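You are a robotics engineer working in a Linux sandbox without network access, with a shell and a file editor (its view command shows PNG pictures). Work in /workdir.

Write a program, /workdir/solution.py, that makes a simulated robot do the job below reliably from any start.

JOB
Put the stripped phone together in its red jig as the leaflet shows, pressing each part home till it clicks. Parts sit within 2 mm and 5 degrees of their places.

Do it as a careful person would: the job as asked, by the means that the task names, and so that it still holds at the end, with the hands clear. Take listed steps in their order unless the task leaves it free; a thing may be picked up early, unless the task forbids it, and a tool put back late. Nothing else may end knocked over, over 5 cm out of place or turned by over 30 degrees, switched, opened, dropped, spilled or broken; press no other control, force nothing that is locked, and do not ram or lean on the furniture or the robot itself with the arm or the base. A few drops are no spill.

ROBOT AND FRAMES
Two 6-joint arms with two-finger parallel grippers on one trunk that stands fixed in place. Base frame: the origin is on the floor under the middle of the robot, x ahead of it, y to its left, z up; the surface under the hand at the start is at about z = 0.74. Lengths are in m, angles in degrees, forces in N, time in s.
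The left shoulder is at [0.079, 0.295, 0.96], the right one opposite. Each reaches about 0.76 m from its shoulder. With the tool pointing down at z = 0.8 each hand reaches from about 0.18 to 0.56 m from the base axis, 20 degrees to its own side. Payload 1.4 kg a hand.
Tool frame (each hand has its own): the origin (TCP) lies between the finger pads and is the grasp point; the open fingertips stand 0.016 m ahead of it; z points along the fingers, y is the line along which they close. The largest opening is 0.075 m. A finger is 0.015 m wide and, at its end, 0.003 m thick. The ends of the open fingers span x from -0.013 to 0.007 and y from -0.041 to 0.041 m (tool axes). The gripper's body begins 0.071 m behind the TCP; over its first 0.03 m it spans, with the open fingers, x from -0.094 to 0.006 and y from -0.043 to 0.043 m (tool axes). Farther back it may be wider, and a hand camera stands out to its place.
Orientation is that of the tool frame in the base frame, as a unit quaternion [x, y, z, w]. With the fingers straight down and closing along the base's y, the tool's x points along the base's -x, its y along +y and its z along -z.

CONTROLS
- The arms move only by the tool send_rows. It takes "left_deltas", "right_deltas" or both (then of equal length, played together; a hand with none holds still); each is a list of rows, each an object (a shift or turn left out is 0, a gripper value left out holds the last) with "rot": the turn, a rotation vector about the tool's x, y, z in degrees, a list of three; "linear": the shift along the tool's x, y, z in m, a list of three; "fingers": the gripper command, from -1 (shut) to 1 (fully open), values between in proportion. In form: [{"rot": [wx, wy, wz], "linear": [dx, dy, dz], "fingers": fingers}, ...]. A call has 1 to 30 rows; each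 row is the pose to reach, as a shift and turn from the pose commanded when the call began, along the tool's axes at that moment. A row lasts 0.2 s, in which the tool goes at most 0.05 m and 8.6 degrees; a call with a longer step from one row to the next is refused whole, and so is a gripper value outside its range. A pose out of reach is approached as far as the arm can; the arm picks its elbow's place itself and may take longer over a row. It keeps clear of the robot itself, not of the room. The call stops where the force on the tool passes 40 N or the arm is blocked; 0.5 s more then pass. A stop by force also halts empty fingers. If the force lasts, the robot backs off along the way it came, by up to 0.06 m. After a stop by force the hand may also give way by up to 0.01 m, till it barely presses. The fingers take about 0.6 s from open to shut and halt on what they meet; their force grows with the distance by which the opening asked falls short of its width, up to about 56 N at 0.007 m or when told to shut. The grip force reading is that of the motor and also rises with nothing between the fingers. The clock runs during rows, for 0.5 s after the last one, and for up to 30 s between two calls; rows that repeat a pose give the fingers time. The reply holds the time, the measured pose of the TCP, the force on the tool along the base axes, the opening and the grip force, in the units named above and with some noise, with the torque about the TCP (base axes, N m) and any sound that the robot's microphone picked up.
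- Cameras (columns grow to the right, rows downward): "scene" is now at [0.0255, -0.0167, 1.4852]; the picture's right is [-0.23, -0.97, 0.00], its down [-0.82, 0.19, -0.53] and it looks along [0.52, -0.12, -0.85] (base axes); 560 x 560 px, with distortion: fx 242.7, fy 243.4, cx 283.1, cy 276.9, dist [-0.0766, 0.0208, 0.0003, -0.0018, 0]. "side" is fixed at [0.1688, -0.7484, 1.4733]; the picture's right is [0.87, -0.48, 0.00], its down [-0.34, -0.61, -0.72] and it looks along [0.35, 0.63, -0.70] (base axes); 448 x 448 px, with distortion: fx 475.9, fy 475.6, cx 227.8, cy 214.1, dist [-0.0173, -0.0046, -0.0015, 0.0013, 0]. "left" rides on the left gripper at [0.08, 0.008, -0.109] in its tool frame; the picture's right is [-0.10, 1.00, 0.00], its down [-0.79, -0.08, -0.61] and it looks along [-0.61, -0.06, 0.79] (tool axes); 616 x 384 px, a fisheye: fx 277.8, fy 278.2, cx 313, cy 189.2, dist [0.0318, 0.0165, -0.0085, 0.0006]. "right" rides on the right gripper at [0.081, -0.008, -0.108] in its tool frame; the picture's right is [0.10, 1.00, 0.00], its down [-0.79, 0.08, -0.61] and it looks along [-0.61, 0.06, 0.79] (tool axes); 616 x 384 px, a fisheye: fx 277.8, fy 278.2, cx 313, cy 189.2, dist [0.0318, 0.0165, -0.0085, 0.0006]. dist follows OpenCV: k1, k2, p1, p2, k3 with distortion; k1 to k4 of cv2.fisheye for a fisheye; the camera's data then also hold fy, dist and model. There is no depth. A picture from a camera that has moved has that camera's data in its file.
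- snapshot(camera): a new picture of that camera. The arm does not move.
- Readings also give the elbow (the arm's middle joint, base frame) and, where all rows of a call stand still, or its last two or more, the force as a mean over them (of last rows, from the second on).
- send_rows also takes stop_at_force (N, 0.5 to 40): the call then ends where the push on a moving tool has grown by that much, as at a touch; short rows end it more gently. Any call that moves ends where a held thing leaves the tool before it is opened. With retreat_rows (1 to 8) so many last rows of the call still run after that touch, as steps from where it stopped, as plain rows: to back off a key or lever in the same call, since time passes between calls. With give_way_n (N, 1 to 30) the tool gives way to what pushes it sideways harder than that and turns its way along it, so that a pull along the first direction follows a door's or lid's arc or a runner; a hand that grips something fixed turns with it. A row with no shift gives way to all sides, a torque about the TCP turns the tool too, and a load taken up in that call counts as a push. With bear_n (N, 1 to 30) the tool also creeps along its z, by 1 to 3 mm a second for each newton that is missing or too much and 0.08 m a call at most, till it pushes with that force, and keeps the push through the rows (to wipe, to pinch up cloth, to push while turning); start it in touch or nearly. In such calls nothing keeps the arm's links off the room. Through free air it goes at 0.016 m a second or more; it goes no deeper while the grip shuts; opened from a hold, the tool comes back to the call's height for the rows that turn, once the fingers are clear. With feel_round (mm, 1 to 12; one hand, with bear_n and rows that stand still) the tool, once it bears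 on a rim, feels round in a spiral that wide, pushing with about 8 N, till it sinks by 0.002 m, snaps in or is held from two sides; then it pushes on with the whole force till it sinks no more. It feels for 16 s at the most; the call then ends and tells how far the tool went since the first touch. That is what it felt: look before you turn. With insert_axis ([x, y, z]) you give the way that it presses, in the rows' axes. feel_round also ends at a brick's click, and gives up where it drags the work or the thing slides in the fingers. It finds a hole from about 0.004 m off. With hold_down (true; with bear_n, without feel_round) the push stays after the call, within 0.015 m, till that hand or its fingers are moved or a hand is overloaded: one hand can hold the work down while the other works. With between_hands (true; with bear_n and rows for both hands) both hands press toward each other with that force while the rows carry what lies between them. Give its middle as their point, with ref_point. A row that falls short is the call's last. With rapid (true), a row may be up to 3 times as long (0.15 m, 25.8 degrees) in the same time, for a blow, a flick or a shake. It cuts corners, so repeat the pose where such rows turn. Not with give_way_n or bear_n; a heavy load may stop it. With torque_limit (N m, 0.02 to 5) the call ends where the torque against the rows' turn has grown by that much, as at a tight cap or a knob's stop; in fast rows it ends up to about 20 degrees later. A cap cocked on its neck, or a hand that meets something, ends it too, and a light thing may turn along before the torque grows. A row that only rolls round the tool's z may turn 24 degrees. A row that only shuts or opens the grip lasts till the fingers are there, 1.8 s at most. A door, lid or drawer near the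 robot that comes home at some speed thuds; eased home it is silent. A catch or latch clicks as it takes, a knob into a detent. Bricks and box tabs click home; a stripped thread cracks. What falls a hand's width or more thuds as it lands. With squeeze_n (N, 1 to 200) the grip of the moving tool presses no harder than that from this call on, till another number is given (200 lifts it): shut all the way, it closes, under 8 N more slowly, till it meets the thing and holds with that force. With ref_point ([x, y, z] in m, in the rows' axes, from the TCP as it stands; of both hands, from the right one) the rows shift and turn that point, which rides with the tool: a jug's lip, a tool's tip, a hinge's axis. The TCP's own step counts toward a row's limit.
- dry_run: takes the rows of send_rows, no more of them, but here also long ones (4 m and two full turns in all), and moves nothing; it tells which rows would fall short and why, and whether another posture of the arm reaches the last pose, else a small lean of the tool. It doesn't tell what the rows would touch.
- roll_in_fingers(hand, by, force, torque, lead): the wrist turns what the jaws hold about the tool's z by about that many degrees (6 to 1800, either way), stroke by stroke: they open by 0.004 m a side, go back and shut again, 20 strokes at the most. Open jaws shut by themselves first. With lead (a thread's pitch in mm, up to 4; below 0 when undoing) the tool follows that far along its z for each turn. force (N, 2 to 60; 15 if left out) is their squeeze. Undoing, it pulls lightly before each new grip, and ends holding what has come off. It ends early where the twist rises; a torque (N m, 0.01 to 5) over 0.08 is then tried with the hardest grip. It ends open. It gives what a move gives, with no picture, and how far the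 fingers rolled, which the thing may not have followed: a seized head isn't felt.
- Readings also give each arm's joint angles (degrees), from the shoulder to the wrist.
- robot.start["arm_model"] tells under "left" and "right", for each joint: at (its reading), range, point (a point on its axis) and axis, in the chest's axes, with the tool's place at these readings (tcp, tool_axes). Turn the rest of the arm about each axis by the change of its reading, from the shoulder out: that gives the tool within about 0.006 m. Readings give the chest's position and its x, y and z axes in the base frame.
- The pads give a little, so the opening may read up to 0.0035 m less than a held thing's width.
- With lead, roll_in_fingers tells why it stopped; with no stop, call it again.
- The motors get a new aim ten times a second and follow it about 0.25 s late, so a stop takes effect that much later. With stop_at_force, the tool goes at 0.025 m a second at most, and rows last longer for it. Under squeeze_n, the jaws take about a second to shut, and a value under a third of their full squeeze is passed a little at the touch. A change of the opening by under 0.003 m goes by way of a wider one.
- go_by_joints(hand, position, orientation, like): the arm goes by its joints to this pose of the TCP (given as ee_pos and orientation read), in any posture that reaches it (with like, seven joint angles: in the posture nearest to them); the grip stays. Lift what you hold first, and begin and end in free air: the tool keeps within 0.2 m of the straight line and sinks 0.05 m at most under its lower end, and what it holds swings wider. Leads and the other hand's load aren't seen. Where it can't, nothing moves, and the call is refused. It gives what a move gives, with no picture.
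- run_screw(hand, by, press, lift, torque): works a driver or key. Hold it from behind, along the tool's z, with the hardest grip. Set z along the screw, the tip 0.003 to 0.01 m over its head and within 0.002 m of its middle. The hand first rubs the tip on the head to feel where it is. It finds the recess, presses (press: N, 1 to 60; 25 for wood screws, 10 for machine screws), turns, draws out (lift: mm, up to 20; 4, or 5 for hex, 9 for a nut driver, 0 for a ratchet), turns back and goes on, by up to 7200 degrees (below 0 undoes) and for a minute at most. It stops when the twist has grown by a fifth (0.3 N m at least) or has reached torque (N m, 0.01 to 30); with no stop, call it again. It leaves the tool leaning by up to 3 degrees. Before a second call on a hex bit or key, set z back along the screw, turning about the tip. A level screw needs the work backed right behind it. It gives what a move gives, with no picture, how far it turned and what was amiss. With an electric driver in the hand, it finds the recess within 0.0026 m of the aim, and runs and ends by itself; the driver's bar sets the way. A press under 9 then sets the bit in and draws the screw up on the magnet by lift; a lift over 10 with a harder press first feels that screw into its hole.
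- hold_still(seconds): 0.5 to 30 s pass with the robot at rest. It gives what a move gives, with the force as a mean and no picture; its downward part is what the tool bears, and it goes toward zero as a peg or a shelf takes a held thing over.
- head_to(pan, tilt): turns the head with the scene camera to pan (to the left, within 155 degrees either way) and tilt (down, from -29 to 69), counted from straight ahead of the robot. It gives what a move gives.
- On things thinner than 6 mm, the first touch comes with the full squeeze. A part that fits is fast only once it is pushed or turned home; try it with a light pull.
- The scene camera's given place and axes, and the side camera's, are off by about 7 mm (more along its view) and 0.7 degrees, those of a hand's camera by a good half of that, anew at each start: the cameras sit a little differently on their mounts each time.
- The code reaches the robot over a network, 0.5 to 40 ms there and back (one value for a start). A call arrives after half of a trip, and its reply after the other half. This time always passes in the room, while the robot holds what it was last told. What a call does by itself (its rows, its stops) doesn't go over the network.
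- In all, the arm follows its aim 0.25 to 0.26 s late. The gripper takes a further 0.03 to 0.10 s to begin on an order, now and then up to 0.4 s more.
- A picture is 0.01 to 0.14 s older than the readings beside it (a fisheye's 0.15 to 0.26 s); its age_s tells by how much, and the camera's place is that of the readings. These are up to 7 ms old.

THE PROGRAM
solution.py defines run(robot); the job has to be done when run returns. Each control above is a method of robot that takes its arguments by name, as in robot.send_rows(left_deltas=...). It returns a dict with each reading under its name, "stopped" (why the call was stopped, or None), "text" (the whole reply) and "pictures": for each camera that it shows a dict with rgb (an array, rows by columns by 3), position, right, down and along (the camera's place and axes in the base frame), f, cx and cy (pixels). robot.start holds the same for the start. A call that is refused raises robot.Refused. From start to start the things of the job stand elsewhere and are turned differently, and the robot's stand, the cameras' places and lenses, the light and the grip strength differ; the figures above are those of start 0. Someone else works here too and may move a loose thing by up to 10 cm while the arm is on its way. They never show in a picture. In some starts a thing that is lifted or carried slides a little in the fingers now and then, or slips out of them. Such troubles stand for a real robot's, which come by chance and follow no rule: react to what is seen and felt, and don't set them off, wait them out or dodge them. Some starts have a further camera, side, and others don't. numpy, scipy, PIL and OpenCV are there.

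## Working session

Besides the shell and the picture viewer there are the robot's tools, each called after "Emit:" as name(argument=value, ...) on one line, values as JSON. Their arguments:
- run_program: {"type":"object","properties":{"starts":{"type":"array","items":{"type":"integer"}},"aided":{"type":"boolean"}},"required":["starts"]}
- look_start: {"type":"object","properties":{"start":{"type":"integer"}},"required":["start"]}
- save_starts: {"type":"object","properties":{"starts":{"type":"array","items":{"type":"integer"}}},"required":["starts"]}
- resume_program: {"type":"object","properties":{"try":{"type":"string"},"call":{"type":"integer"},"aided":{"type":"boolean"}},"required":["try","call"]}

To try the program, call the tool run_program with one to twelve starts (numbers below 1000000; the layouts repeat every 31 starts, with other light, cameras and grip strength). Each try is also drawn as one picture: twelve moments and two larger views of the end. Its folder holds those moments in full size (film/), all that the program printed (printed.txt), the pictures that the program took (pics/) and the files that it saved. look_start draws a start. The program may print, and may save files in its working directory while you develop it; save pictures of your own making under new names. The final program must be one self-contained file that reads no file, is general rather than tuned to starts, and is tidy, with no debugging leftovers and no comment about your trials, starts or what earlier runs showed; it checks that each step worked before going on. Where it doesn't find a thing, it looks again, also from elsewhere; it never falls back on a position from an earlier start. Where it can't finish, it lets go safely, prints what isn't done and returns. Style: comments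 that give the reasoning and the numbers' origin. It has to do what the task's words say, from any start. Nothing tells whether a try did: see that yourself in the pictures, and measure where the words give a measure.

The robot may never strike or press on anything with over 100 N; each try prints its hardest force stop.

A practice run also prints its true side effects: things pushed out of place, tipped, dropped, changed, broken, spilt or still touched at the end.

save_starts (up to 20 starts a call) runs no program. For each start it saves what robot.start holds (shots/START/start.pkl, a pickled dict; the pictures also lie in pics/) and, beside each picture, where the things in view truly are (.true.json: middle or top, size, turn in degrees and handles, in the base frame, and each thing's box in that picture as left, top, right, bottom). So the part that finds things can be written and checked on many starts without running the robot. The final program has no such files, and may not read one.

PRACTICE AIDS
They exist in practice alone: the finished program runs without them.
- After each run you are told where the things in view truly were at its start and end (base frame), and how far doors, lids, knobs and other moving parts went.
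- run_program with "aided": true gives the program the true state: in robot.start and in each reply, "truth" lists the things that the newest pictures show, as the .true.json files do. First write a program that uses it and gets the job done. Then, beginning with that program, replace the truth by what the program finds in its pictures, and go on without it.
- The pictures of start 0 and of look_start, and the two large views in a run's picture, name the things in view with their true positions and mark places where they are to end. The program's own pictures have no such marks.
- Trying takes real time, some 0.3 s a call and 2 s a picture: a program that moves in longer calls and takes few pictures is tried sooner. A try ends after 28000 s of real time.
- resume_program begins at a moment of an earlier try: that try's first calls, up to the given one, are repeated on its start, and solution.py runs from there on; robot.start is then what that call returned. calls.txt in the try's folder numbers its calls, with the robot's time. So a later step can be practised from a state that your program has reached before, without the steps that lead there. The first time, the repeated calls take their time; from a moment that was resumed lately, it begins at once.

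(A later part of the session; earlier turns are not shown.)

Emit:
run_program(starts=[11,17,9,25,14,2,5,20], aided=true)

```text
start 11: the program ran to its end; ended at 929 s after 396 calls; force stops 0; side effects: none; picture: runs/021_start11/film.png
truly, at the start (base frame, m): main camera middle [0.4, 0.168, 0.755], turned -108.0 degrees; macro camera middle [0.38, 0.109, 0.755], turned -108.0 degrees; green main board middle [0.471, 0.21, 0.755], turned -108.0 degrees; copper shield middle [0.492, 0.072, 0.754], turned -108.0 degrees; vibration motor middle [0.419, 0.227, 0.755], turned -108.0 degrees; blue charging board middle [0.431, 0.092, 0.754], turned -108.0 degrees; black loudspeaker middle [0.531, 0.189, 0.755], turned -108.0 degrees; white phone battery middle [0.395, -0.332, 0.755], turned -92.0 degrees; orange flex strip middle [0.391, -0.438, 0.754], turned -92.0 degrees; black board cover middle [0.51, 0.131, 0.756], turned -108.0 degrees; silver inner frame middle [0.481, -0.388, 0.756], turned -92.0 degrees; grey back panel middle [0.577, -0.392, 0.754], turned -92.0 degrees; twin lens bezel middle [0.451, 0.151, 0.754], turned -108.0 degrees; small parts rest middle [0.459, 0.148, 0.746], turned -108.0 degrees; orange plug middle [0.379, 0.523, 0.745], turned -90.0 degrees; bare chassis middle [0.478, -0.14, 0.75], turned -90.0 degrees
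truly, at the end (base frame, m): main camera middle [0.46, -0.084, 0.753], turned -90.0 degrees; green main board middle [0.486, -0.095, 0.752], turned -91.0 degrees; copper shield middle [0.49, -0.089, 0.754], turned -90.0 degrees; blue charging board middle [0.474, -0.194, 0.752], turned -90.0 degrees; black loudspeaker middle [0.495, -0.194, 0.753], turned -90.0 degrees; white phone battery middle [0.478, -0.149, 0.753], turned -90.0 degrees; orange flex strip middle [0.475, -0.149, 0.754], turned -90.0 degrees; black board cover middle [0.478, -0.095, 0.754], turned -90.0 degrees; silver inner frame middle [0.478, -0.14, 0.754], turned -91.0 degrees; grey back panel middle [0.478, -0.14, 0.758], turned -90.0 degrees; twin lens bezel middle [0.46, -0.092, 0.76], turned -90.0 degrees; large parts rest middle [0.485, -0.388, 0.746], turned -92.0 degrees; orange plug middle [0.379, 0.523, 0.745], turned -90.0 degrees; bare chassis middle [0.478, -0.14, 0.75], turned -90.0 degrees; small parts rest middle [0.458, 0.148, 0.746], turned -108.0 degrees; microscope head middle [0.51, -0.72, 0.818], turned -90.0 degrees
   locate lens bezel 0.77 [-5.   -4.5  -2.81]
      fit [-4.98 -4.33 -1.67] 0.0 TRUTH abs [335. -67.] yaw -90.0 tilt 0 z [0. 2.]
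   pick miss [ 0.21  0.4   1.18  0.08  0.29 -0.21] [ 0.1 -0.9  5.6]
   closed 29.1 15.7 [ 0.21  2.36  1.16 -0.14  0.19 -0.1 ]
   held search 0.7127800055688988 [0. 0. 0.]
   in hand [ 0.05 -0.16  0.07  0.08  0.02 -0.34] [0.04 0.1  0.16 0.22 0.15 0.24] 29.0
   look 373 right ['jig'] innov [ 0.31 -0.62  0.19]
      miss [ 1.14  0.42  7.85  0.04  0.16 -0.33] [-0.2  0.4  0.1] TRUTH [ 0.2 -0.2  0. ] tilt 0 z [26. 28.]
      miss [ 0.81  0.24  3.72  0.18 -0.41 -0.09] [1.  0.3 0.7] 
      miss [ 0.63 -0.22  2.76 -0.05 -0.18  0.24] [0.9 0.2 1.9] 
   held search 0.676541502059649 [ 0.   -1.25  0.  ]
   in hand [ 0.05 -0.91  0.1  -0.13 -0.01  0.21] [0.05 0.11 0.16 0.22 0.15 0.31] 29.0
   look 377 right ['jig'] innov [ 0.21  0.3  -0.33]
      miss [ 0.69 -0.92  2.86 -0.3  -0.18  0.8 ] [-0.2 -0.8 -0.3] TRUTH [ 0.2 -1.2  0. ] tilt 0 z [20. 22.]
      miss [ 0.61 -0.51  3.79 -0.31  0.04  0.23] [-0.2 -1.   0.5] 
      miss [-0.46  0.97  5.57  0.23  0.39  0.12] [ 0.  -0.1  0.8] 
      miss [ 0.28 -0.47  4.47 -0.2  -0.19 -0.  ] [ 0.2 -1.2  0.8] 
   held search 0.6836365533594342 [ 0.   -1.25  0.  ]
   in hand [ 0.04 -0.97  0.1  -0.09 -0.    0.08] [0.05 0.11 0.16 0.22 0.15 0.3 ] 29.0
   look 382 right ['jig'] innov [-0.6   0.38  0.05]
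      miss [ 0.85 -0.77  4.82 -0.22 -0.19 -0.09] [ 0.9  0.3 -0.7] TRUTH [ 0.2 -1.2  0. ] tilt 0 z [22. 24.]
      miss [-1.37 -0.22  4.21  0.1   0.04  0.14] [-0.8 -0.4  0.3] 
      miss [0.11 0.28 4.11 0.11 0.05 0.03] [ 0.5 -0.1  1.3] 
   held search 0.6597851480414376 [ 0.   -1.25  0.  ]
   in hand [ 0.04 -1.03  0.1  -0.01 -0.01  0.21] [0.05 0.1  0.16 0.22 0.15 0.28] 29.0
   look 386 right ['jig'] innov [0.32 0.22 0.03]
      miss [0.79 0.39 4.54 0.15 0.08 0.07] [-1.4  0.   0. ] TRUTH [0.2 0.8 0. ] tilt 3 z [21. 24.]
   opened [ 1.1   0.71  4.54  0.26  0.08 -0.04]
   look 390 right ['jig'] innov [ 0.02 -0.65  0.39]
   locate lens bezel 0.78 [-0.  -0.5 -0. ]
      fit [-0.14 -0.18 -0.23] 19.5 TRUTH [ 0.2 -0.2  0. ] tilt 0 z [20. 22.]
   lies [ 0.75  0.16 -0.16]
   [392 send_rows] ['heard: snap']
   touch [-1.64  0.87  1.53 -0.02 -0.25  0.14] [2.7 1.3 4.4]
   look 395 right ['jig'] innov [ 0.1   0.12 -0.13]
   HOME? ['snap'] TRUTH [ 0.2 -0.2  0. ] tilt 0 z [19. 21.]
   ===== [] 395 923.8 13
All parts have clicked home.
real time 1045 {'go_by_joints': (2, 3), 'snapshot': (88, 160), 'send_rows': (306, 730)} clock 928.7

start 17: the program ran to its end; ended at 865 s after 308 calls; force stops 0; side effects: none; picture: runs/021_start17/film.png
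truly, at the start (base frame, m): main camera middle [0.459, 0.048, 0.755], turned -69.0 degrees; green main board middle [0.488, 0.125, 0.755], turned -69.0 degrees; copper shield middle [0.591, 0.032, 0.754], turned -69.0 degrees; blue charging board middle [0.532, 0.009, 0.754], turned -69.0 degrees; black loudspeaker middle [0.547, 0.148, 0.755], turned -69.0 degrees; white phone battery middle [0.492, -0.294, 0.755], turned -112.0 degrees; orange flex strip middle [0.452, -0.392, 0.754], turned -112.0 degrees; black board cover middle [0.568, 0.089, 0.756], turned -69.0 degrees; silver inner frame middle [0.554, -0.375, 0.756], turned -112.0 degrees; grey back panel middle [0.642, -0.412, 0.754], turned -112.0 degrees; twin lens bezel middle [0.51, 0.067, 0.754], turned -69.0 degrees; small parts rest middle [0.517, 0.07, 0.746], turned -69.0 degrees; bare chassis middle [0.578, -0.14, 0.75], turned -90.0 degrees
truly, at the end (base frame, m): main camera middle [0.459, 0.048, 0.755], turned -69.0 degrees; macro camera middle [0.562, -0.112, 0.753], turned 100.0 degrees; green main board middle [0.488, 0.125, 0.755], turned -69.0 degrees; copper shield middle [0.591, 0.032, 0.754], turned -69.0 degrees; vibration motor middle [0.437, 0.106, 0.755], turned -69.0 degrees; blue charging board middle [0.532, 0.009, 0.754], turned -69.0 degrees; black loudspeaker middle [0.547, 0.148, 0.755], turned -69.0 degrees; white phone battery middle [0.492, -0.294, 0.755], turned -112.0 degrees; orange flex strip middle [0.452, -0.392, 0.754], turned -112.0 degrees; black board cover middle [0.568, 0.089, 0.756], turned -69.0 degrees; silver inner frame middle [0.554, -0.375, 0.756], turned -112.0 degrees; grey back panel middle [0.642, -0.412, 0.754], turned -112.0 degrees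; twin lens bezel middle [0.51, 0.067, 0.754], turned -69.0 degrees; large parts rest middle [0.557, -0.377, 0.746], turned -112.0 degrees; orange plug middle [0.479, 0.523, 0.745], turned -90.0 degrees; bare chassis middle [0.578, -0.14, 0.75], turned -90.0 degrees
st'] innov [-0.26 -2.65 -1.62]
   locate macro camera 0.06 [ 7.  -6.5  7. ]
   look 271 right ['jig', 'small rest', 'large rest'] innov [ 0.04  0.08 -1.17]
   hunt [ 513.84 -228.18] -81.16482580943907 0.2447206777785292
   look 273 right ['small rest', 'jig', 'large rest'] innov [ 1.   -1.91 -1.68]
   hunt [ 515.77 -228.59] -114.91482580943905 0.2198414067934253
   look 275 right ['jig', 'large rest', 'small rest'] innov [ 0.29  0.77 -0.17]
   hunt [ 514.03 -228.28] -69.91482580943911 0.2969216369195919
   look 278 left ['small rest'] innov [ 0.44 -0.25  0.29]
   hunt [609.5  -61.85] -92.41482580943911 0.12197011734911077
   look 281 right ['large rest', 'jig'] innov [-0.58  1.98  2.2 ]
   hunt [ 515.39 -228.59] -92.41482580943908 0.24040154679476858
   look 284 left ['small rest'] innov [-0.14 -0.42 -0.63]
   hunt [517.77 -61.78] -69.91482580943908 0.17891329095664982
   look 287 right ['large rest', 'jig'] innov [0.18 0.95 0.29]
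   hunt [ 516.49 -228.09] -69.91482580943911 0.21766443933166457
Setback: the macro camera isn't there.
   stage macro camera [ 553.8  -103.22  752.  ] -92.41482580943911 Grip(90, 16, 0)
   look 289 right ['jig', 'small rest'] innov [-0.35 -2.59 -0.6 ]
   locate macro camera 0.06 [ -8.  -8. -14.]
   look 291 right ['jig', 'small rest', 'large rest'] innov [-0.15  0.34 -1.21]
   hunt [ 512.97 -228.14] -114.91482580943908 0.2395732255361842
   look 293 right ['small rest', 'jig', 'large rest'] innov [ 1.13 -2.07 -1.61]
   hunt [ 514.9  -228.55] -114.91482580943908 0.2066682138245128
   look 295 right ['jig', 'large rest', 'small rest'] innov [ 0.73  0.55 -0.03]
   hunt [ 514.03 -228.28] -69.9148258094391 0.2710023651741189
   look 298 left ['small rest'] innov [ 0.64 -0.28  0.44]
   hunt [609.5  -61.85] -92.41482580943911 0.1344183171473427
   look 301 right ['large rest', 'jig'] innov [-0.8   2.14  1.86]
   hunt [ 515.35 -229.45] -92.41482580943908 0.2277232176957402
   look 304 left ['small rest'] innov [-0.19 -0.39 -0.63]
   hunt [518.63 -61.82] -69.91482580943908 0.16136081444537242
   look 307 right ['large rest', 'jig'] innov [-0.13  0.53  0.34]
   hunt [ 516.45 -228.96] -47.414825809439186 0.21147539881150715
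Setback: the macro camera isn't there.
Not fitted: macro camera, main camera, main board, copper shield, loudspeaker, charging board, vibration motor, battery, flex strip, board cover, inner frame, back panel, lens bezel
real time 956 {'go_by_joints': (2, 2), 'snapshot': (103, 187), 'send_rows': (203, 574)} clock 864.5

start 9: the program ran to its end; ended at 1056 s after 487 calls; force stops 0; side effects: none; picture: runs/021_start9/film.png
truly, at the start (base frame, m): main camera middle [0.432, -0.025, 0.755], turned -79.0 degrees; macro camera middle [0.443, -0.085, 0.755], turned -79.0 degrees; green main board middle [0.473, 0.046, 0.755], turned -79.0 degrees; copper shield middle [0.559, -0.064, 0.754], turned -79.0 degrees; vibration motor middle [0.42, 0.036, 0.755], turned -79.0 degrees; blue charging board middle [0.496, -0.075, 0.754], turned -79.0 degrees; black loudspeaker middle [0.536, 0.058, 0.755], turned -79.0 degrees; white phone battery middle [0.422, -0.41, 0.755], turned -114.0 degrees; orange flex strip middle [0.379, -0.507, 0.754], turned -114.0 degrees; black board cover middle [0.546, -0.003, 0.756], turned -79.0 degrees; silver inner frame middle [0.482, -0.493, 0.756], turned -114.0 degrees; grey back panel middle [0.569, -0.532, 0.754], turned -114.0 degrees; twin lens bezel middle [0.485, -0.015, 0.754], turned -79.0 degrees; bare chassis middle [0.478, -0.24, 0.75], turned -90.0 degrees; small parts rest middle [0.493, -0.013, 0.746], turned -79.0 degrees; large parts rest middle [0.485, -0.495, 0.746], turned -114.0 degrees
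truly, at the end (base frame, m): main camera middle [0.46, -0.184, 0.753], turned -90.0 degrees; macro camera middle [0.46, -0.2, 0.753], turned -90.0 degrees; green main board middle [0.486, -0.195, 0.752], turned -90.0 degrees; copper shield middle [0.49, -0.189, 0.754], turned -91.0 degrees; vibration motor middle [0.457, -0.294, 0.752], turned -90.0 degrees; blue charging board middle [0.474, -0.294, 0.752], turned -91.0 degrees; black loudspeaker middle [0.495, -0.294, 0.753], turned -93.0 degrees; white phone battery middle [0.478, -0.249, 0.753], turned -90.0 degrees; orange flex strip middle [0.475, -0.249, 0.754], turned -90.0 degrees; black board cover middle [0.478, -0.195, 0.754], turned -91.0 degrees; silver inner frame middle [0.478, -0.24, 0.754], turned -90.0 degrees; grey back panel middle [0.478, -0.24, 0.758], turned -90.0 degrees; twin lens bezel middle [0.46, -0.192, 0.76], turned -90.0 degrees; orange plug middle [0.379, 0.423, 0.745], turned -90.0 degrees; bare chassis middle [0.478, -0.24, 0.75], turned -90.0 degrees; large parts rest middle [0.478, -0.483, 0.746], turned -113.0 degrees
27. 29.]
      miss [-0.77  0.21  5.94 -0.14  0.01  0.07] [-0.3 -0.9  0.5] 
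      miss [ 0.58 -0.59  3.64 -0.02  0.02  0.07] [-0.1  0.4  0.8] 
      miss [-0.55  1.15  4.05  0.2   0.01  0.07] [0.2 0.4 0.8] 
      miss [-0.13  0.02  3.73 -0.02 -0.1   0.19] [ 1.  -0.6  0.5] 
   held search 0.7219929266416509 [0.   0.75 0.  ]
   in hand [-0.    0.71  0.13  0.02  0.    0.13] [0.03 0.1  0.16 0.22 0.15 0.22] 29.2
   look 427 right ['jig', 'small rest'] innov [-0.28  0.53 -1.17]
      miss [-0.16  0.25  2.88 -0.06 -0.12 -0.07] [ 1.  -0.3  0.2] TRUTH [-0.8 -0.2  0. ] tilt 0 z [21. 23.]
   opened [ 0.12  0.15  2.89 -0.06 -0.12 -0.18]
   look 431 right ['jig', 'small rest'] innov [ 0.17 -0.04  0.36]
   locate lens bezel 0.78 [ 1.  0. -0.]
      fit [1.03 0.1  0.12] 19.5 TRUTH [ 0.2 -0.2  0. ] tilt 0 z [20. 22.]
   lies [0.88 0.34 0.06]
   [433 send_rows] ['heard: snap']
   touch [ 1.92  0.79  1.68 -0.05  0.18  0.2 ] [-2.4 -1.1  2.4]
   look 436 right ['jig', 'small rest'] innov [ 0.14 -0.26 -0.1 ]
   HOME? ['snap'] TRUTH [ 0.2 -0.2  0. ] tilt 0 z [19. 21.]
   ===== [] 436 970.0 13
   look 438 right ['large rest', 'jig'] innov [1.22 1.08 1.8 ]
   handle Grip(90, 0, 0) 49.8
   pulled [ -2.6  -13.39   1.22] [-1.3  1.2 -1.6] 49.8
   look 446 right ['large rest', 'jig'] innov [0.22 1.11 0.6 ]
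   rest at [ -6.09 -13.37   1.57]
   look 448 right ['large rest', 'jig'] innov [-0.27 -0.13  0.25]
   handle Grip(90, 0, 0) 49.9
   pulled [ -3.7  -13.09   1.31] [0.2 2.  0.2] 49.9
   look 456 right ['large rest', 'jig'] innov [-0.1   0.12  0.14]
   rest at [ -5.99 -13.27   1.43]
   look 458 right ['large rest', 'jig'] innov [0.12 0.05 0.49]
   handle Grip(90, 0, 0) 49.8
   pulled [ -2.82 -12.14   0.89] [-3.1  0.6 -1.4] 49.8
   look 466 right ['large rest', 'jig'] innov [-0.06  0.12  0.4 ]
   rest at [ -6.29 -12.2    1.12]
   look 468 right ['large rest', 'jig'] innov [0.18 0.37 0.19]
   handle Grip(90, 0, 0) 49.8
   pulled [ -3.37 -11.33   0.69] [-1.2  1.9 -0.2] 49.8
   look 476 right ['large rest', 'jig'] innov [ 0.05 -0.03  0.58]
   rest at [ -6.73 -12.01   0.96]
   look 478 right ['large rest', 'jig'] innov [0.29 0.3  0.26]
   handle Grip(90, 0, 0) 49.7
   pulled [ -4.57 -10.91   0.72] [1.  1.6 0.4] 49.7
   look 486 right ['large rest', 'jig'] innov [0.08 0.08 0.03]
   rest at [ -6.25 -11.44   0.88]
Not done: the large rest isn't back in its place.
All parts have clicked home.
real time 1194 {'go_by_joints': (2, 3), 'snapshot': (106, 185), 'send_rows': (379, 839)} clock 1055.9

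start 25: the program ran to its end; ended at 863 s after 288 calls; force stops 0; side effects: none; picture: runs/021_start25/film.png
truly, at the start (base frame, m): main camera middle [0.465, 0.055, 0.755], turned -60.0 degrees; green main board middle [0.481, 0.136, 0.755], turned -60.0 degrees; copper shield middle [0.598, 0.06, 0.754], turned -60.0 degrees; blue charging board middle [0.543, 0.028, 0.754], turned -60.0 degrees; black loudspeaker middle [0.536, 0.168, 0.755], turned -60.0 degrees; white phone battery middle [0.582, -0.336, 0.755], turned -99.0 degrees; orange flex strip middle [0.566, -0.441, 0.754], turned -99.0 degrees; black board cover middle [0.565, 0.113, 0.756], turned -60.0 degrees; silver inner frame middle [0.661, -0.401, 0.756], turned -99.0 degrees; grey back panel middle [0.756, -0.415, 0.754], turned -99.0 degrees; twin lens bezel middle [0.512, 0.082, 0.754], turned -60.0 degrees; small parts rest middle [0.519, 0.086, 0.746], turned -60.0 degrees; large parts rest middle [0.665, -0.401, 0.746], turned -99.0 degrees
truly, at the end (base frame, m): main camera middle [0.465, 0.055, 0.755], turned -60.0 degrees; macro camera middle [0.56, -0.1, 0.753], turned 89.0 degrees; green main board middle [0.481, 0.136, 0.755], turned -60.0 degrees; copper shield middle [0.598, 0.06, 0.754], turned -60.0 degrees; vibration motor middle [0.434, 0.109, 0.755], turned -60.0 degrees; blue charging board middle [0.543, 0.028, 0.754], turned -60.0 degrees; black loudspeaker middle [0.536, 0.168, 0.755], turned -60.0 degrees; white phone battery middle [0.582, -0.336, 0.755], turned -99.0 degrees; orange flex strip middle [0.566, -0.441, 0.754], turned -99.0 degrees; black board cover middle [0.565, 0.113, 0.756], turned -60.0 degrees; silver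 inner frame middle [0.661, -0.401, 0.756], turned -99.0 degrees; grey back panel middle [0.756, -0.415, 0.754], turned -99.0 degrees; twin lens bezel middle [0.512, 0.082, 0.754], turned -60.0 degrees; orange plug middle [0.479, 0.523, 0.745], turned -90.0 degrees; small parts rest middle [0.519, 0.086, 0.746], turned -60.0 degrees; bare chassis middle [0.578, -0.14, 0.75], turned -90.0 degrees
 20, 0)
   look 249 right ['jig', 'small rest'] innov [ 0.78 -1.27  0.25]
   locate macro camera 0.1 [ 1.5 -0.5  0. ]
   look 251 right ['jig', 'small rest', 'large rest'] innov [-0.84 -0.4  -0.4 ]
   hunt [ 530.67 -226.75] -112.22089142030211 0.23421031697786784
   look 253 right ['small rest', 'jig'] innov [ 0.59 -2.66 -1.2 ]
   hunt [ 531.68 -227.18] -89.7208914203021 0.19599991046965512
   look 255 right ['jig', 'small rest', 'large rest'] innov [-0.33  1.15  0.27]
   hunt [ 530.07 -227.15] -67.22089142030208 0.2967529002392687
   look 258 left ['small rest'] innov [-0.49 -0.45  0.11]
   hunt [594.78 -82.11] -67.22089142030212 0.14057548489803912
   look 261 right ['jig', 'large rest'] innov [0.1  1.25 0.51]
   hunt [ 530.86 -228.08] -89.7208914203021 0.2218021395450653
   look 264 left ['small rest'] innov [ 0.33  0.12 -0.05]
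   hunt [553.32 -83.6 ] -134.7208914203021 0.11977118108323337
   look 267 right ['jig', 'large rest'] innov [0.64 0.73 0.46]
   hunt [ 532.73 -227.64] -89.7208914203021 0.20051877104319116
Setback: the macro camera isn't there.
   stage macro camera [ 561.27 -102.67  752.  ] -89.72089142030211 Grip(90, 20, 0)
   look 269 right ['jig', 'small rest'] innov [ 0.85 -1.31  0.21]
   locate macro camera 0.09 [ 1.5 -0.5 -0. ]
   look 271 right ['jig', 'small rest', 'large rest'] innov [-0.73 -0.38 -0.71]
   hunt [ 530.67 -226.75] -112.22089142030211 0.22425393012089195
   look 273 right ['small rest', 'jig'] innov [ 0.57 -2.54 -1.1 ]
   hunt [ 531.68 -227.18] -89.72089142030211 0.1882606248096834
   look 275 right ['jig', 'small rest', 'large rest'] innov [-0.09  1.23  0.48]
   hunt [ 530.07 -227.15] -67.2208914203021 0.2893800202056361
   look 278 left ['small rest'] innov [-0.26 -0.54  0.15]
   hunt [588.7  -79.54] -89.72089142030215 0.15152702487556602
   look 281 right ['jig', 'large rest'] innov [0.09 1.25 0.14]
   hunt [ 530.86 -228.08] -89.7208914203021 0.20718375493036298
   look 284 left ['small rest'] innov [-0.02  0.   -0.28]
   hunt [554.19 -82.73] -44.72089142030212 0.120056877463189
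   look 287 right ['jig', 'large rest'] innov [0.94 0.3  0.51]
   hunt [ 532.72 -226.77] -78.4708914203021 0.19592192874481676
Setback: the macro camera isn't there.
Not fitted: macro camera, main camera, main board, copper shield, loudspeaker, charging board, vibration motor, battery, flex strip, board cover, inner frame, back panel, lens bezel
real time 919 {'go_by_joints': (2, 2), 'snapshot': (110, 192), 'send_rows': (176, 523)} clock 862.9

start 14: the program ran to its end; ended at 862 s after 291 calls; force stops 0; side effects: none; picture: runs/021_start14/film.png
truly, at the start (base frame, m): main camera middle [0.446, 0.053, 0.755], turned -74.0 degrees; green main board middle [0.481, 0.127, 0.755], turned -74.0 degrees; copper shield middle [0.576, 0.025, 0.754], turned -74.0 degrees; vibration motor middle [0.429, 0.113, 0.755], turned -74.0 degrees; blue charging board middle [0.514, 0.008, 0.754], turned -74.0 degrees; black loudspeaker middle [0.543, 0.144, 0.755], turned -74.0 degrees; white phone battery middle [0.519, -0.308, 0.755], turned -116.0 degrees; orange flex strip middle [0.471, -0.403, 0.754], turned -116.0 degrees; black board cover middle [0.557, 0.084, 0.756], turned -74.0 degrees; silver inner frame middle [0.574, -0.394, 0.756], turned -116.0 degrees; grey back panel middle [0.66, -0.437, 0.754], turned -116.0 degrees; twin lens bezel middle [0.498, 0.068, 0.754], turned -74.0 degrees; bare chassis middle [0.578, -0.14, 0.75], turned -90.0 degrees; small parts rest middle [0.505, 0.07, 0.746], turned -74.0 degrees; large parts rest middle [0.578, -0.396, 0.746], turned -116.0 degrees
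truly, at the end (base frame, m): main camera middle [0.446, 0.053, 0.755], turned -75.0 degrees; macro camera middle [0.56, -0.098, 0.755], turned 160.0 degrees; green main board middle [0.481, 0.127, 0.755], turned -75.0 degrees; copper shield middle [0.576, 0.025, 0.754], turned -74.0 degrees; vibration motor middle [0.429, 0.113, 0.755], turned -75.0 degrees; blue charging board middle [0.514, 0.008, 0.754], turned -74.0 degrees; black loudspeaker middle [0.543, 0.144, 0.755], turned -75.0 degrees; white phone battery middle [0.519, -0.308, 0.755], turned -116.0 degrees; orange flex strip middle [0.471, -0.403, 0.754], turned -116.0 degrees; black board cover middle [0.557, 0.084, 0.756], turned -75.0 degrees; silver inner frame middle [0.574, -0.394, 0.756], turned -116.0 degrees; grey back panel middle [0.66, -0.437, 0.754], turned -116.0 degrees; twin lens bezel middle [0.498, 0.068, 0.754], turned -75.0 degrees; orange plug middle [0.479, 0.523, 0.745], turned -90.0 degrees; large parts rest middle [0.578, -0.396, 0.746], turned -116.0 degrees; bare chassis middle [0.578, -0.14, 0.75], turned -90.0 degrees
'] innov [ 0.42 -0.83 -0.64]
   locate macro camera 0.07 [ 5.5 -6.5  7. ]
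   look 254 right ['jig', 'large rest', 'small rest'] innov [ 0.2  -0.11 -0.8 ]
   hunt [ 532.15 -240.04] -70.08100095302217 0.23901301879519304
   look 256 right ['small rest', 'jig', 'large rest'] innov [ 0.41 -0.49 -1.1 ]
   hunt [ 532.39 -239.77] -115.08100095302217 0.203225355950298
   look 258 right ['jig', 'large rest', 'small rest'] innov [-0.05  0.42  0.06]
   hunt [ 623.33 -242.28] -70.08100095302215 0.24952680312430217
   look 261 left ['small rest'] innov [ 0.36 -0.67  0.82]
   hunt [628.76 -74.03] -137.58100095302217 0.1354207311471481
   look 264 right ['large rest', 'jig'] innov [-0.84  0.41  0.87]
   hunt [ 532.38 -240.37] -47.58100095302217 0.2361032591679337
   look 267 left ['small rest'] innov [ 0.05  0.22 -0.52]
   hunt [540.01  49.98] -126.33100095302221 0.11835637961414197
   look 270 right ['large rest', 'jig'] innov [ 0.09 -0.01  0.9 ]
   hunt [ 533.48 -240.14] -70.08100095302217 0.23635680202478163
Setback: the macro camera isn't there.
   stage macro camera [ 569.92 -114.21  752.  ] -92.58100095302217 Grip(90, 20, 0)
   look 272 right ['jig', 'small rest'] innov [ 0.28 -0.77 -0.39]
   locate macro camera 0.07 [ 6. -8. 14.]
   look 274 right ['jig', 'large rest', 'small rest'] innov [ 0.11  0.01 -0.79]
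   hunt [ 532.15 -240.04] -70.08100095302217 0.24360005045272248
   look 276 right ['small rest', 'jig', 'large rest'] innov [ 0.7  -0.32 -1.42]
   hunt [ 532.39 -239.77] -115.0810009530222 0.21232102400830327
   look 278 right ['jig', 'large rest', 'small rest'] innov [-0.31  0.2   0.18]
   hunt [ 622.42 -243.1 ] -70.08100095302215 0.2371267330786612
   look 281 left ['small rest'] innov [-0.01 -0.2   0.15]
   hunt [586.1 -96.4] -81.33100095302221 0.14040103104432977
   look 284 right ['large rest', 'jig'] innov [-0.34  0.55  0.54]
   hunt [ 532.38 -240.37] -70.08100095302215 0.24733037024405913
   look 287 left ['small rest'] innov [-0.06 -0.24 -0.28]
   hunt [599.33 -96.71] -70.08100095302215 0.13182774321891416
   look 290 right ['large rest', 'jig'] innov [-0.01 -0.    0.93]
   hunt [ 533.48 -240.14] -115.08100095302217 0.21047346987833834
Setback: the macro camera isn't there.
Not fitted: macro camera, main camera, main board, copper shield, loudspeaker, charging board, vibration motor, battery, flex strip, board cover, inner frame, back panel, lens bezel
real time 949 {'go_by_joints': (2, 3), 'snapshot': (110, 197), 'send_rows': (179, 543)} clock 861.9

start 2: the program ran to its end; ended at 455 s after 179 calls; force stops 0; side effects: none; picture: runs/021_start2/film.png
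truly, at the start (base frame, m): main camera middle [0.49, 0.05, 0.755], turned -57.0 degrees; macro camera middle [0.524, -0.002, 0.755], turned -57.0 degrees; green main board middle [0.502, 0.132, 0.755], turned -57.0 degrees; copper shield middle [0.623, 0.061, 0.754], turned -57.0 degrees; vibration motor middle [0.457, 0.102, 0.755], turned -57.0 degrees; blue charging board middle [0.569, 0.027, 0.754], turned -57.0 degrees; black loudspeaker middle [0.556, 0.166, 0.755], turned -57.0 degrees; white phone battery middle [0.434, -0.4, 0.755], turned -111.0 degrees; orange flex strip middle [0.395, -0.499, 0.754], turned -111.0 degrees; black board cover middle [0.588, 0.113, 0.756], turned -57.0 degrees; silver inner frame middle [0.497, -0.481, 0.756], turned -111.0 degrees; grey back panel middle [0.586, -0.515, 0.754], turned -111.0 degrees; twin lens bezel middle [0.536, 0.079, 0.754], turned -57.0 degrees; small parts rest middle [0.543, 0.084, 0.746], turned -57.0 degrees; large parts rest middle [0.501, -0.482, 0.746], turned -111.0 degrees; orange plug middle [0.429, 0.473, 0.745], turned -90.0 degrees
truly, at the end (base frame, m): main camera middle [0.51, -0.134, 0.753], turned -90.0 degrees; macro camera middle [0.51, -0.15, 0.753], turned -90.0 degrees; green main board middle [0.536, -0.145, 0.752], turned -90.0 degrees; copper shield middle [0.622, 0.062, 0.754], turned -58.0 degrees; vibration motor middle [0.456, 0.104, 0.755], turned -58.0 degrees; blue charging board middle [0.568, 0.028, 0.754], turned -58.0 degrees; black loudspeaker middle [0.556, 0.167, 0.755], turned -58.0 degrees; white phone battery middle [0.434, -0.4, 0.755], turned -111.0 degrees; orange flex strip middle [0.395, -0.499, 0.754], turned -111.0 degrees; black board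 cover middle [0.588, 0.113, 0.756], turned -58.0 degrees; silver inner frame middle [0.497, -0.481, 0.756], turned -111.0 degrees; grey back panel middle [0.586, -0.515, 0.754], turned -111.0 degrees; twin lens bezel middle [0.535, 0.08, 0.754], turned -58.0 degrees; small parts rest middle [0.542, 0.084, 0.746], turned -58.0 degrees; large parts rest middle [0.501, -0.482, 0.746], turned -111.0 degrees
  look 154 left ['small rest'] innov [0.67 0.95 1.04]
   locate copper shield 0.77 [-3.   0.5  0. ]
      fit [-1.48  0.27 -2.16] 13.0 TRUTH abs [622.  62.] yaw -58.0 tilt 0 z [13. 15.]
   stage copper shield [629.58  51.13 753.  ] -61.24078366531556 None
   relay left None
   relay right None
   overview small rest [549.11 108.03] -56.9760973382198 0.7519669084209256
Setback: the copper shield is out of reach.
   stage copper shield [629.85  86.57 753.  ] -56.9760973382198 None
   relay left Grip(0, 36, 0)
   look 160 left ['small rest'] innov [ 0.16  1.45 -1.23]
   locate copper shield 0.82 [-3.  -0.5  0. ]
      fit [-3.03 -0.06 -1.64] 13.0 TRUTH abs [622.  62.] yaw -58.0 tilt 0 z [13. 15.]
   stage copper shield [629.21  53.41 753.  ] -60.7010526801531 None
   relay left None
   relay right None
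   overview small rest [546.97 107.42] -56.95615204424865 0.755630119864265
Setback: the copper shield is out of reach.
   stage copper shield [627.72  85.99 753.  ] -56.95615204424865 None
   relay left Grip(0, 36, 0)
   look 166 left ['small rest'] innov [0.28 0.84 0.55]
   locate copper shield 0.79 [-2.5  -0.   -2.81]
      fit [-1.87  0.47  0.74] 13.0 TRUTH abs [622.  62.] yaw -58.0 tilt 0 z [13. 15.]
   stage copper shield [630.1   53.49 753.  ] -58.12348302893963 None
   relay left None
   relay right None
   overview small rest [546.62 107.95] -56.76034262102551 0.755077959235468
Setback: the copper shield is out of reach.
   stage copper shield [627.44  86.79 753.  ] -56.76034262102551 None
   relay left Grip(0, 36, 0)
   look 172 left ['small rest'] innov [ 0.17  1.3  -0.34]
   locate copper shield 0.77 [-3. -0. -0.]
      fit [-2.63  0.03 -1.99] 13.0 TRUTH abs [622.  62.] yaw -58.0 tilt 0 z [13. 15.]
   stage copper shield [629.59  55.33 753.  ] -60.805017638531986 None
   relay left None
   relay right None
   overview small rest [546.83 109.29] -56.709820673148585 0.7538348543650584
Setback: the copper shield is out of reach.
   stage copper shield [627.67  88.2  753.  ] -56.709820673148585 None
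   relay left Grip(0, 36, 0)
   look 178 left ['small rest'] innov [0.29 0.89 0.17]
   locate copper shield 0.79 [-2.5   0.   -2.81]
      fit [-1.85  0.53  0.51] 13.0 TRUTH abs [622.  62.] yaw -58.0 tilt 0 z [13. 15.]
Not fitted: copper shield, loudspeaker, charging board, vibration motor, battery, flex strip, board cover, inner frame, back panel, lens bezel
real time 537 {'go_by_joints': (18, 18), 'snapshot': (49, 85), 'send_rows': (112, 278)} clock 454.8

start 5: the program ran to its end; ended at 876 s after 290 calls; force stops 0; side effects: none; picture: runs/021_start5/film.png
truly, at the start (base frame, m): main camera middle [0.481, 0.222, 0.755], turned -126.0 degrees; macro camera middle [0.444, 0.172, 0.755], turned -126.0 degrees; green main board middle [0.561, 0.241, 0.755], turned -126.0 degrees; copper shield middle [0.54, 0.103, 0.754], turned -126.0 degrees; vibration motor middle [0.517, 0.273, 0.755], turned -126.0 degrees; blue charging board middle [0.488, 0.141, 0.754], turned -126.0 degrees; black loudspeaker middle [0.613, 0.203, 0.755], turned -126.0 degrees; white phone battery middle [0.372, -0.331, 0.755], turned -77.0 degrees; orange flex strip middle [0.395, -0.434, 0.754], turned -77.0 degrees; black board cover middle [0.575, 0.154, 0.756], turned -126.0 degrees; silver inner frame middle [0.47, -0.363, 0.756], turned -77.0 degrees; grey back panel middle [0.563, -0.342, 0.754], turned -77.0 degrees; twin lens bezel middle [0.524, 0.191, 0.754], turned -126.0 degrees; large parts rest middle [0.473, -0.362, 0.746], turned -77.0 degrees; small parts rest middle [0.531, 0.186, 0.746], turned -126.0 degrees; microscope head middle [0.56, -0.67, 0.818], turned -90.0 degrees
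truly, at the end (base frame, m): main camera middle [0.481, 0.222, 0.755], turned -126.0 degrees; macro camera middle [0.51, -0.05, 0.756], turned -11.0 degrees; green main board middle [0.561, 0.241, 0.755], turned -126.0 degrees; copper shield middle [0.54, 0.103, 0.754], turned -126.0 degrees; vibration motor middle [0.517, 0.273, 0.755], turned -126.0 degrees; blue charging board middle [0.488, 0.141, 0.754], turned -126.0 degrees; black loudspeaker middle [0.613, 0.203, 0.755], turned -126.0 degrees; white phone battery middle [0.372, -0.331, 0.755], turned -77.0 degrees; orange flex strip middle [0.395, -0.434, 0.754], turned -77.0 degrees; black board cover middle [0.575, 0.154, 0.756], turned -126.0 degrees; silver inner frame middle [0.47, -0.363, 0.756], turned -77.0 degrees; grey back panel middle [0.563, -0.342, 0.754], turned -77.0 degrees; twin lens bezel middle [0.524, 0.191, 0.754], turned -126.0 degrees; large parts rest middle [0.473, -0.362, 0.746], turned -77.0 degrees; small parts rest middle [0.531, 0.186, 0.746], turned -126.0 degrees; orange plug middle [0.429, 0.573, 0.745], turned -90.0 degrees
287949342 0.20086026858931372
Setback: the macro camera isn't there.
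   stage macro camera [514.2  -36.48 752.  ] -88.56129287949341 Grip(90, 16, 0)
   look 251 right ['jig'] innov [ 0.34 -1.25 -0.16]
   locate macro camera 0.08 [-2. -5.  7.]
   look 253 right ['jig'] innov [ 0.13  0.32 -0.85]
   hunt [ 488.59 -155.9 ] -111.06129287949341 0.23300123096026376
   look 255 right ['jig'] innov [ 0.29 -1.22 -1.31]
   hunt [ 489.6  -155.35] -111.06129287949341 0.1998157571883555
   look 257 right ['jig'] innov [0.34 1.29 0.34]
   hunt [ 487.95 -155.32] -77.31129287949344 0.26220865387217596
   look 260 left ['small rest', 'jig'] innov [-0.23 -0.11 -0.33]
   hunt [483.51  13.45] -88.56129287949342 0.2871087440876946
   look 263 right ['jig', 'large rest'] innov [0.47 0.85 1.44]
   hunt [ 490.28 -156.28] -88.56129287949345 0.21579422666185474
   look 266 left ['small rest', 'jig'] innov [ 0.16  0.21 -0.04]
   hunt [483.68  13.11] -111.06129287949342 0.195167731875259
   look 269 right ['jig', 'large rest'] innov [ 0.34 -0.26  0.02]
   hunt [ 490.43 -155.75] -111.06129287949345 0.19741923063225297
Setback: the macro camera isn't there.
   stage macro camera [514.2  -36.48 752.  ] -88.56129287949341 Grip(90, 16, 0)
   look 271 right ['jig'] innov [ 0.54 -1.53 -0.22]
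   locate macro camera 0.09 [-2.5 -5.   7. ]
   look 273 right ['jig'] innov [0.56 1.42 1.33]
   hunt [ 488.56 -155.03] -111.06129287949341 0.24498339762444007
   look 275 right ['jig'] innov [ 0.21 -1.75 -2.44]
   hunt [ 489.6  -155.35] -88.56129287949344 0.1933830580831247
   look 277 right ['jig'] innov [0.02 1.15 0.42]
   hunt [ 487.95 -155.32] -77.31129287949345 0.2846047999900279
   look 280 left ['small rest', 'jig'] innov [-0.41 -0.   -0.29]
   hunt [484.36  14.34] -54.811292879493436 0.3380801353526071
   look 283 right ['jig', 'large rest'] innov [0.16 1.19 1.19]
   hunt [ 490.28 -156.28] -88.56129287949345 0.21573103016268877
   look 286 left ['small rest', 'jig'] innov [ 2.86 -0.55  3.69]
   hunt [483.66  13.98] -66.0612928794934 0.18356372882284794
   look 289 right ['jig', 'large rest'] innov [ 0.91 -0.13  0.27]
   hunt [ 490.41 -154.88] -111.06129287949344 0.187835680051566
Setback: the macro camera isn't there.
Not fitted: macro camera, main camera, main board, copper shield, loudspeaker, charging board, vibration motor, battery, flex strip, board cover, inner frame, back panel, lens bezel
real time 907 {'go_by_joints': (2, 2), 'snapshot': (106, 188), 'send_rows': (182, 524)} clock 875.8

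start 20: the program ran to its end; ended at 167 s after 43 calls; force stops 0; side effects: none; picture: runs/021_start20/film.png
truly, at the start (base frame, m): main camera middle [0.439, 0.156, 0.755], turned -112.0 degrees; macro camera middle [0.415, 0.099, 0.755], turned -112.0 degrees; green main board middle [0.512, 0.193, 0.755], turned -112.0 degrees; copper shield middle [0.524, 0.054, 0.754], turned -112.0 degrees; vibration motor middle [0.462, 0.214, 0.755], turned -112.0 degrees; blue charging board middle [0.465, 0.078, 0.754], turned -112.0 degrees; black loudspeaker middle [0.571, 0.169, 0.755], turned -112.0 degrees; white phone battery middle [0.512, -0.301, 0.755], turned -88.0 degrees; orange flex strip middle [0.515, -0.407, 0.754], turned -88.0 degrees; black board cover middle [0.546, 0.112, 0.756], turned -112.0 degrees; silver inner frame middle [0.601, -0.351, 0.756], turned -88.0 degrees; grey back panel middle [0.697, -0.348, 0.754], turned -88.0 degrees; twin lens bezel middle [0.489, 0.136, 0.754], turned -112.0 degrees; bare chassis middle [0.528, -0.14, 0.75], turned -90.0 degrees; small parts rest middle [0.496, 0.133, 0.746], turned -112.0 degrees; large parts rest middle [0.605, -0.35, 0.746], turned -88.0 degrees
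truly, at the end (base frame, m): main camera middle [0.439, 0.156, 0.755], turned -112.0 degrees; macro camera middle [0.415, 0.099, 0.755], turned -112.0 degrees; green main board middle [0.512, 0.193, 0.755], turned -112.0 degrees; copper shield middle [0.524, 0.054, 0.754], turned -112.0 degrees; vibration motor middle [0.462, 0.214, 0.755], turned -112.0 degrees; blue charging board middle [0.465, 0.078, 0.754], turned -112.0 degrees; black loudspeaker middle [0.571, 0.169, 0.755], turned -112.0 degrees; white phone battery middle [0.512, -0.301, 0.755], turned -88.0 degrees; orange flex strip middle [0.515, -0.407, 0.754], turned -88.0 degrees; black board cover middle [0.546, 0.112, 0.756], turned -112.0 degrees; silver inner frame middle [0.601, -0.351, 0.756], turned -88.0 degrees; grey back panel middle [0.697, -0.348, 0.754], turned -88.0 degrees; twin lens bezel middle [0.489, 0.136, 0.754], turned -112.0 degrees; orange plug middle [0.429, 0.523, 0.745], turned -90.0 degrees; small parts rest middle [0.496, 0.133, 0.746], turned -112.0 degrees; bare chassis middle [0.528, -0.14, 0.75], turned -90.0 degrees
   overview jig [ 527. -138.] -88.76712328767124 0.8382286427639292
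   overview small rest [496.71 136.56] -111.42857142857144 0.7163952081728318
   overview large rest [ 607.62 -348.68] -87.85714285714288 0.6693765278196747
   turns small rest [0.63 0.26 0.23 0.27]
   look 7 left ['small rest'] innov [-0.91  0.3  -0.22]
   look 9 left ['small rest', 'jig'] innov [-2.27 -0.82 -0.66]
   turns large rest [0.65 0.36 0.35 0.37]
   look 14 right ['jig'] innov [ -2.98 -13.35   4.56]
Setback: the large rest isn't where it seemed.
   overview jig [ 527. -138.] -88.76712328767124 0.8380397602467188
   overview small rest [496.71 136.56] -111.42857142857144 0.7169213167460928
   overview large rest [ 607.62 -348.68] -87.85714285714288 0.6727560420723705
   turns small rest [0.66 0.27 0.21 0.29]
   look 21 left ['small rest'] innov [ 0.13  0.19 -0.36]
   look 23 left ['small rest', 'jig'] innov [-0.8  -0.66 -0.3 ]
   turns large rest [0.65 0.4  0.35 0.33]
   look 28 right ['jig'] innov [-0.2  -0.5   2.23]
Setback: the large rest isn't where it seemed.
   overview jig [ 527. -138.] -88.76712328767125 0.8385469358939096
   overview small rest [496.71 136.56] -111.42857142857146 0.7172730684038934
   overview large rest [ 607.62 -348.68] -87.85714285714289 0.6725976370293598
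   turns small rest [0.66 0.27 0.21 0.27]
   look 35 left ['small rest'] innov [ 0.3   0.59 -0.1 ]
   look 37 left ['small rest', 'jig'] innov [ 0.05 -1.11  0.32]
   turns large rest [0.65 0.37 0.35 0.33]
   look 42 right ['jig'] innov [ 0.23 -0.    1.66]
Setback: the large rest isn't where it seemed.
Not fitted: macro camera, main camera, main board, copper shield, loudspeaker, charging board, vibration motor, battery, flex strip, board cover, inner frame, back panel, lens bezel
real time 282 {'go_by_joints': (6, 7), 'snapshot': (18, 37), 'send_rows': (19, 81)} clock 166.9
```

```bash
cd /workdir; for s in 17 25; do echo "#### $s"; sed -n '/=====/,/Setback/p' runs/021_start$s/printed.txt | head -52 | cut -c1-170; done
```

```text
#### 17
   ===== ['macro camera'] 20 69.2 0
   stage macro camera [473.52 -10.89 753.  ] -69.73649871082831 Grip(90, 16, 0)
   relay right Grip(0, -4, 0)
   look 23 right ['small rest', 'jig'] innov [ 3.13 -6.83 -1.76]
   locate macro camera 0.61 [-0.  -0.5 -0. ]
      fit [-0.24 -0.28  1.21] 13.0 TRUTH abs [481. -10.] yaw -69.0 tilt 0 z [13. 18.]
   pick miss [-0.26  0.52 -0.77 -0.11  0.33 -0.21] [ 1.5  1.  -0.1]
   closed 7.8 40.4 [-0.8   0.16 -2.16  0.13  0.29 -0.04]
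   spot [ 370. -125.] -59.99999999999999 77.48024286761817 Grip(90, 16, 0)
   stage macro camera [ 370.36 -123.69  740.  ] -59.726616486411196 Grip(90, 16, 0)
   look 31 right [] innov [0. 0. 0.]
   locate macro camera 0.68 [-3.5   0.5   5.62]
      fit [-3.33  0.89  0.49] 0.0 TRUTH abs [ 380. -123.] yaw -59.0 tilt 0 z [0. 5.]
   pick miss [-1.31  0.29 -1.52 -0.18  0.13  0.22] [ 1.4 -0.3  7.7]
   closed 8.0 40.5 [-1.39  2.05 -1.5  -0.16  0.13  0.21]
   held search 0.5558615542035958 [-0.   -3.25  0.  ]
   in hand [ 0.1  -3.09  0.16 -0.    0.    0.17] [0.09 0.13 0.12 0.16 0.15 0.48] 8.0
   look 35 right ['jig', 'small rest'] innov [ 3.94 -2.75 -0.29]
      miss [ 3.4  -0.99  7.15  0.4  -0.03  0.51] [0.  0.5 0.6] TRUTH [ 3.5 -0.3  2. ] tilt 0 z [17. 22.]
      miss [-0.36  1.03  6.12  0.14 -0.11  0.13] [ 0.5 -1.3  0.6] 
      miss [-0.33 -0.45  2.48  0.04 -0.1   0.02] [-1.3 -0.2  0.3] 
      miss [ 0.38 -1.41  2.19 -0.3  -0.31 -0.12] [-4.5 -1.3  0.5] 
      miss [ 0.   -1.04  1.74 -0.19  0.04 -0.08] [1.3 1.3 1.6] 
      miss [-0.56  0.77  5.51  0.15  0.25  0.06] [ 0.2  0.1 -0.1] 
      miss [ 0.37 -0.02  6.3  -0.08  0.03  0.03] [-1.3  0.6  1.2] TRUTH [-0.5  0.7  1. ] tilt 0 z [17. 21.]
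      miss [-0.74  1.13  5.67  0.28  0.17 -0.29] [ 0.2 -0.4  0.3] 
      miss [ 0.12 -1.6   2.86 -0.18  0.02  0.03] [-3.6 -1.5 -0.6] 
      miss [-0.16 -0.7   1.81 -0.08  0.01  0.15] [2.3 0.7 2.4] 
      miss [-0.15 -1.02  1.97 -0.3  -0.19 -0.11] [5.4 2.2 3.6] 
      miss [-0.37 -0.49  4.83 -0.2  -0.11  0.24] [-0.7 -1.   1.5] 
   held search 0.5286349989537064 [-0.   -3.25  0.  ]
   in hand [ 0.05 -3.17  0.1   0.02 -0.    0.12] [0.09 0.13 0.12 0.16 0.15 0.48] 7.6
   look 48 right ['jig', 'small rest'] innov [ 0.23  0.84 -0.68]
      miss [-0.28 -0.26  4.29 -0.2  -0.23  0.01] [-1.3  0.6  0.1] TRUTH [-0.5 -0.3  1. ] tilt 0 z [15. 19.]
   opened [-0.19 -0.07  4.68 -0.2  -0.23  0.01]
   look 52 right ['jig', 'small rest'] innov [0.56 0.04 0.48]
   locate macro camera 0.61 [ 0.5 -1.5  0. ]
      fit [ 0.19 -1.46 -2.02] 12.0 TRUTH [-0.5 -1.3  1. ] tilt 0 z [12. 16.]
   lies [ 0.11 -2.06 -2.01]
   stage macro camera [ 551.85 -103.8   752.  ] -92.48855689617537 Grip(90, 16, 0)
   look 54 right ['jig', 'small rest'] innov [ 0.   -0.36 -0.12]
   locate macro camera 0.67 [ 0. -0.  0.]
      fit [-0.01  0.02 -0.11] 12.0 TRUTH [-0.5 -1.3  1. ] tilt 0 z [12. 16.]
   pick miss [-0.55 -0.18 -0.61  0.01 -0.15 -0.12] [0.5 0.8 0.9]
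   pick miss [-1.33  0.2  -1.1   0.07 -0.16  0.22] [-0.3 -0.3  1.6]
   pick miss [ 1.81 -0.33  1.4   0.02  0.3  -0.11] [1.  0.4 1.8]
   pick miss [-0.88  0.59 -1.36 -0.06 -0.04  0.13] [-1.5 -0.5  0.9]
   pick miss [ 1.17  0.28 -0.46 -0.13  0.19 -0.32] [ 0.7 -1.2  1.1]
   closed 7.9 36.7 [ 1.43 -0.67  1.12 -0.35  0.31 -0.17]
   held search 0.4158334570550904 [0.  0.5 0. ]
   in hand [-0.02  0.64  0.17  0.   -0.   -0.05] [0.1  0.13 0.12 0.16 0.15 0.5 ] 7.9
   look 63 right ['jig', 'small rest'] innov [ 1.34  0.09 -0.02]
#### 25
   ===== ['macro camera'] 20 67.7 0
   stage macro camera [496.74   4.17 753.  ] -59.948978843390755 Grip(90, 20, 0)
   relay left Grip(0, 16, 0)
   look 23 left ['small rest', 'jig'] innov [-0.18 -0.51 -1.12]
   locate macro camera 0.59 [-0.5   0.    5.63]
      fit [-0.36  0.03  1.88] 13.0 TRUTH abs [496.   1.] yaw -60.0 tilt 0 z [13. 18.]
   pick miss [ 0.95  0.4   0.71 -0.23 -0.09  0.15] [ 2.3 -2.8 -0.6]
   closed 7.7 30.9 [ 1.24 -0.39  0.83 -0.18  0.01  0.15]
   spot [370. -75.] -90.0 78.38146636812985 Grip(90, 20, 0)
   stage macro camera [369.83 -76.39 740.  ] -90.15277393522074 Grip(90, 20, 0)
   look 31 right [] innov [0. 0. 0.]
   locate macro camera 0.6 [-6.5 -4.5 -0. ]
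      fit [-6.74 -4.44  0.01] 0.0 TRUTH abs [365. -75.] yaw -88.0 tilt 0 z [0. 5.]
   pick miss [-0.63 -0.64 -0.63  0.21  0.1   0.02] [ 0.6 -0.3  8.1]
   closed 7.7 32.1 [-0.79  1.87 -0.55 -0.08 -0.14  0.31]
   held search 0.3841125582560525 [-0. -2.  0.]
   in hand [ 0.09 -2.07 -0.08  0.02  0.    0.06] [0.09 0.13 0.11 0.16 0.15 0.49] 7.7
   look 35 right ['jig'] innov [ 3.93 -5.99 -1.12]
      miss [ 4.18  3.68  7.01  0.66 -0.26  0.02] [ 0.8 -0.6  0.3] TRUTH [4.5 4.7 0. ] tilt 0 z [17. 22.]
      miss [-0.41  0.22  3.84 -0.05  0.01 -0.16] [-1.5 -0.8  1. ] 
   held search 0.3850888046410854 [-0.25 -2.    0.  ]
   in hand [ 0.08 -2.16 -0.18  0.03  0.    0.08] [0.09 0.13 0.11 0.16 0.15 0.49] 7.7
   look 38 right ['jig'] innov [ 0.07 -0.11 -0.23]
      miss [-0.04  0.55  4.   -0.01 -0.06 -0.07] [-1.3 -1.6  0.4] TRUTH [-0.5  1.7  0. ] tilt 1 z [14. 19.]
   opened [ 0.05  0.73  4.3  -0.01 -0.06 -0.07]
   look 42 right ['jig'] innov [ 0.03 -0.11  0.05]
   locate macro camera 0.59 [ 0.  -0.5 -0. ]
      fit [ 0.07 -0.99  0.71] 12.0 TRUTH [-0.5  1.7  0. ] tilt 0 z [12. 16.]
   lies [ 0.09 -0.52  0.64]
   touch [ 3.09 -0.53  2.88  0.12  0.5   0.23] [-1.9  0.5  3.4]
   press 4 [ 4.06 -0.49  3.47  0.25  0.51  0.32] [-3.5 -0.7  3.5]
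   press 6 [ 4.18 -0.3   4.39  0.25  0.51  0.32] [3.2 1.4 9.6]
   press 9 [ 5.08 -0.39  5.12  0.36  0.62  0.3 ] [-3.7 -1.4 10.5]
Setback: the right hand's way leads into the bench.
```

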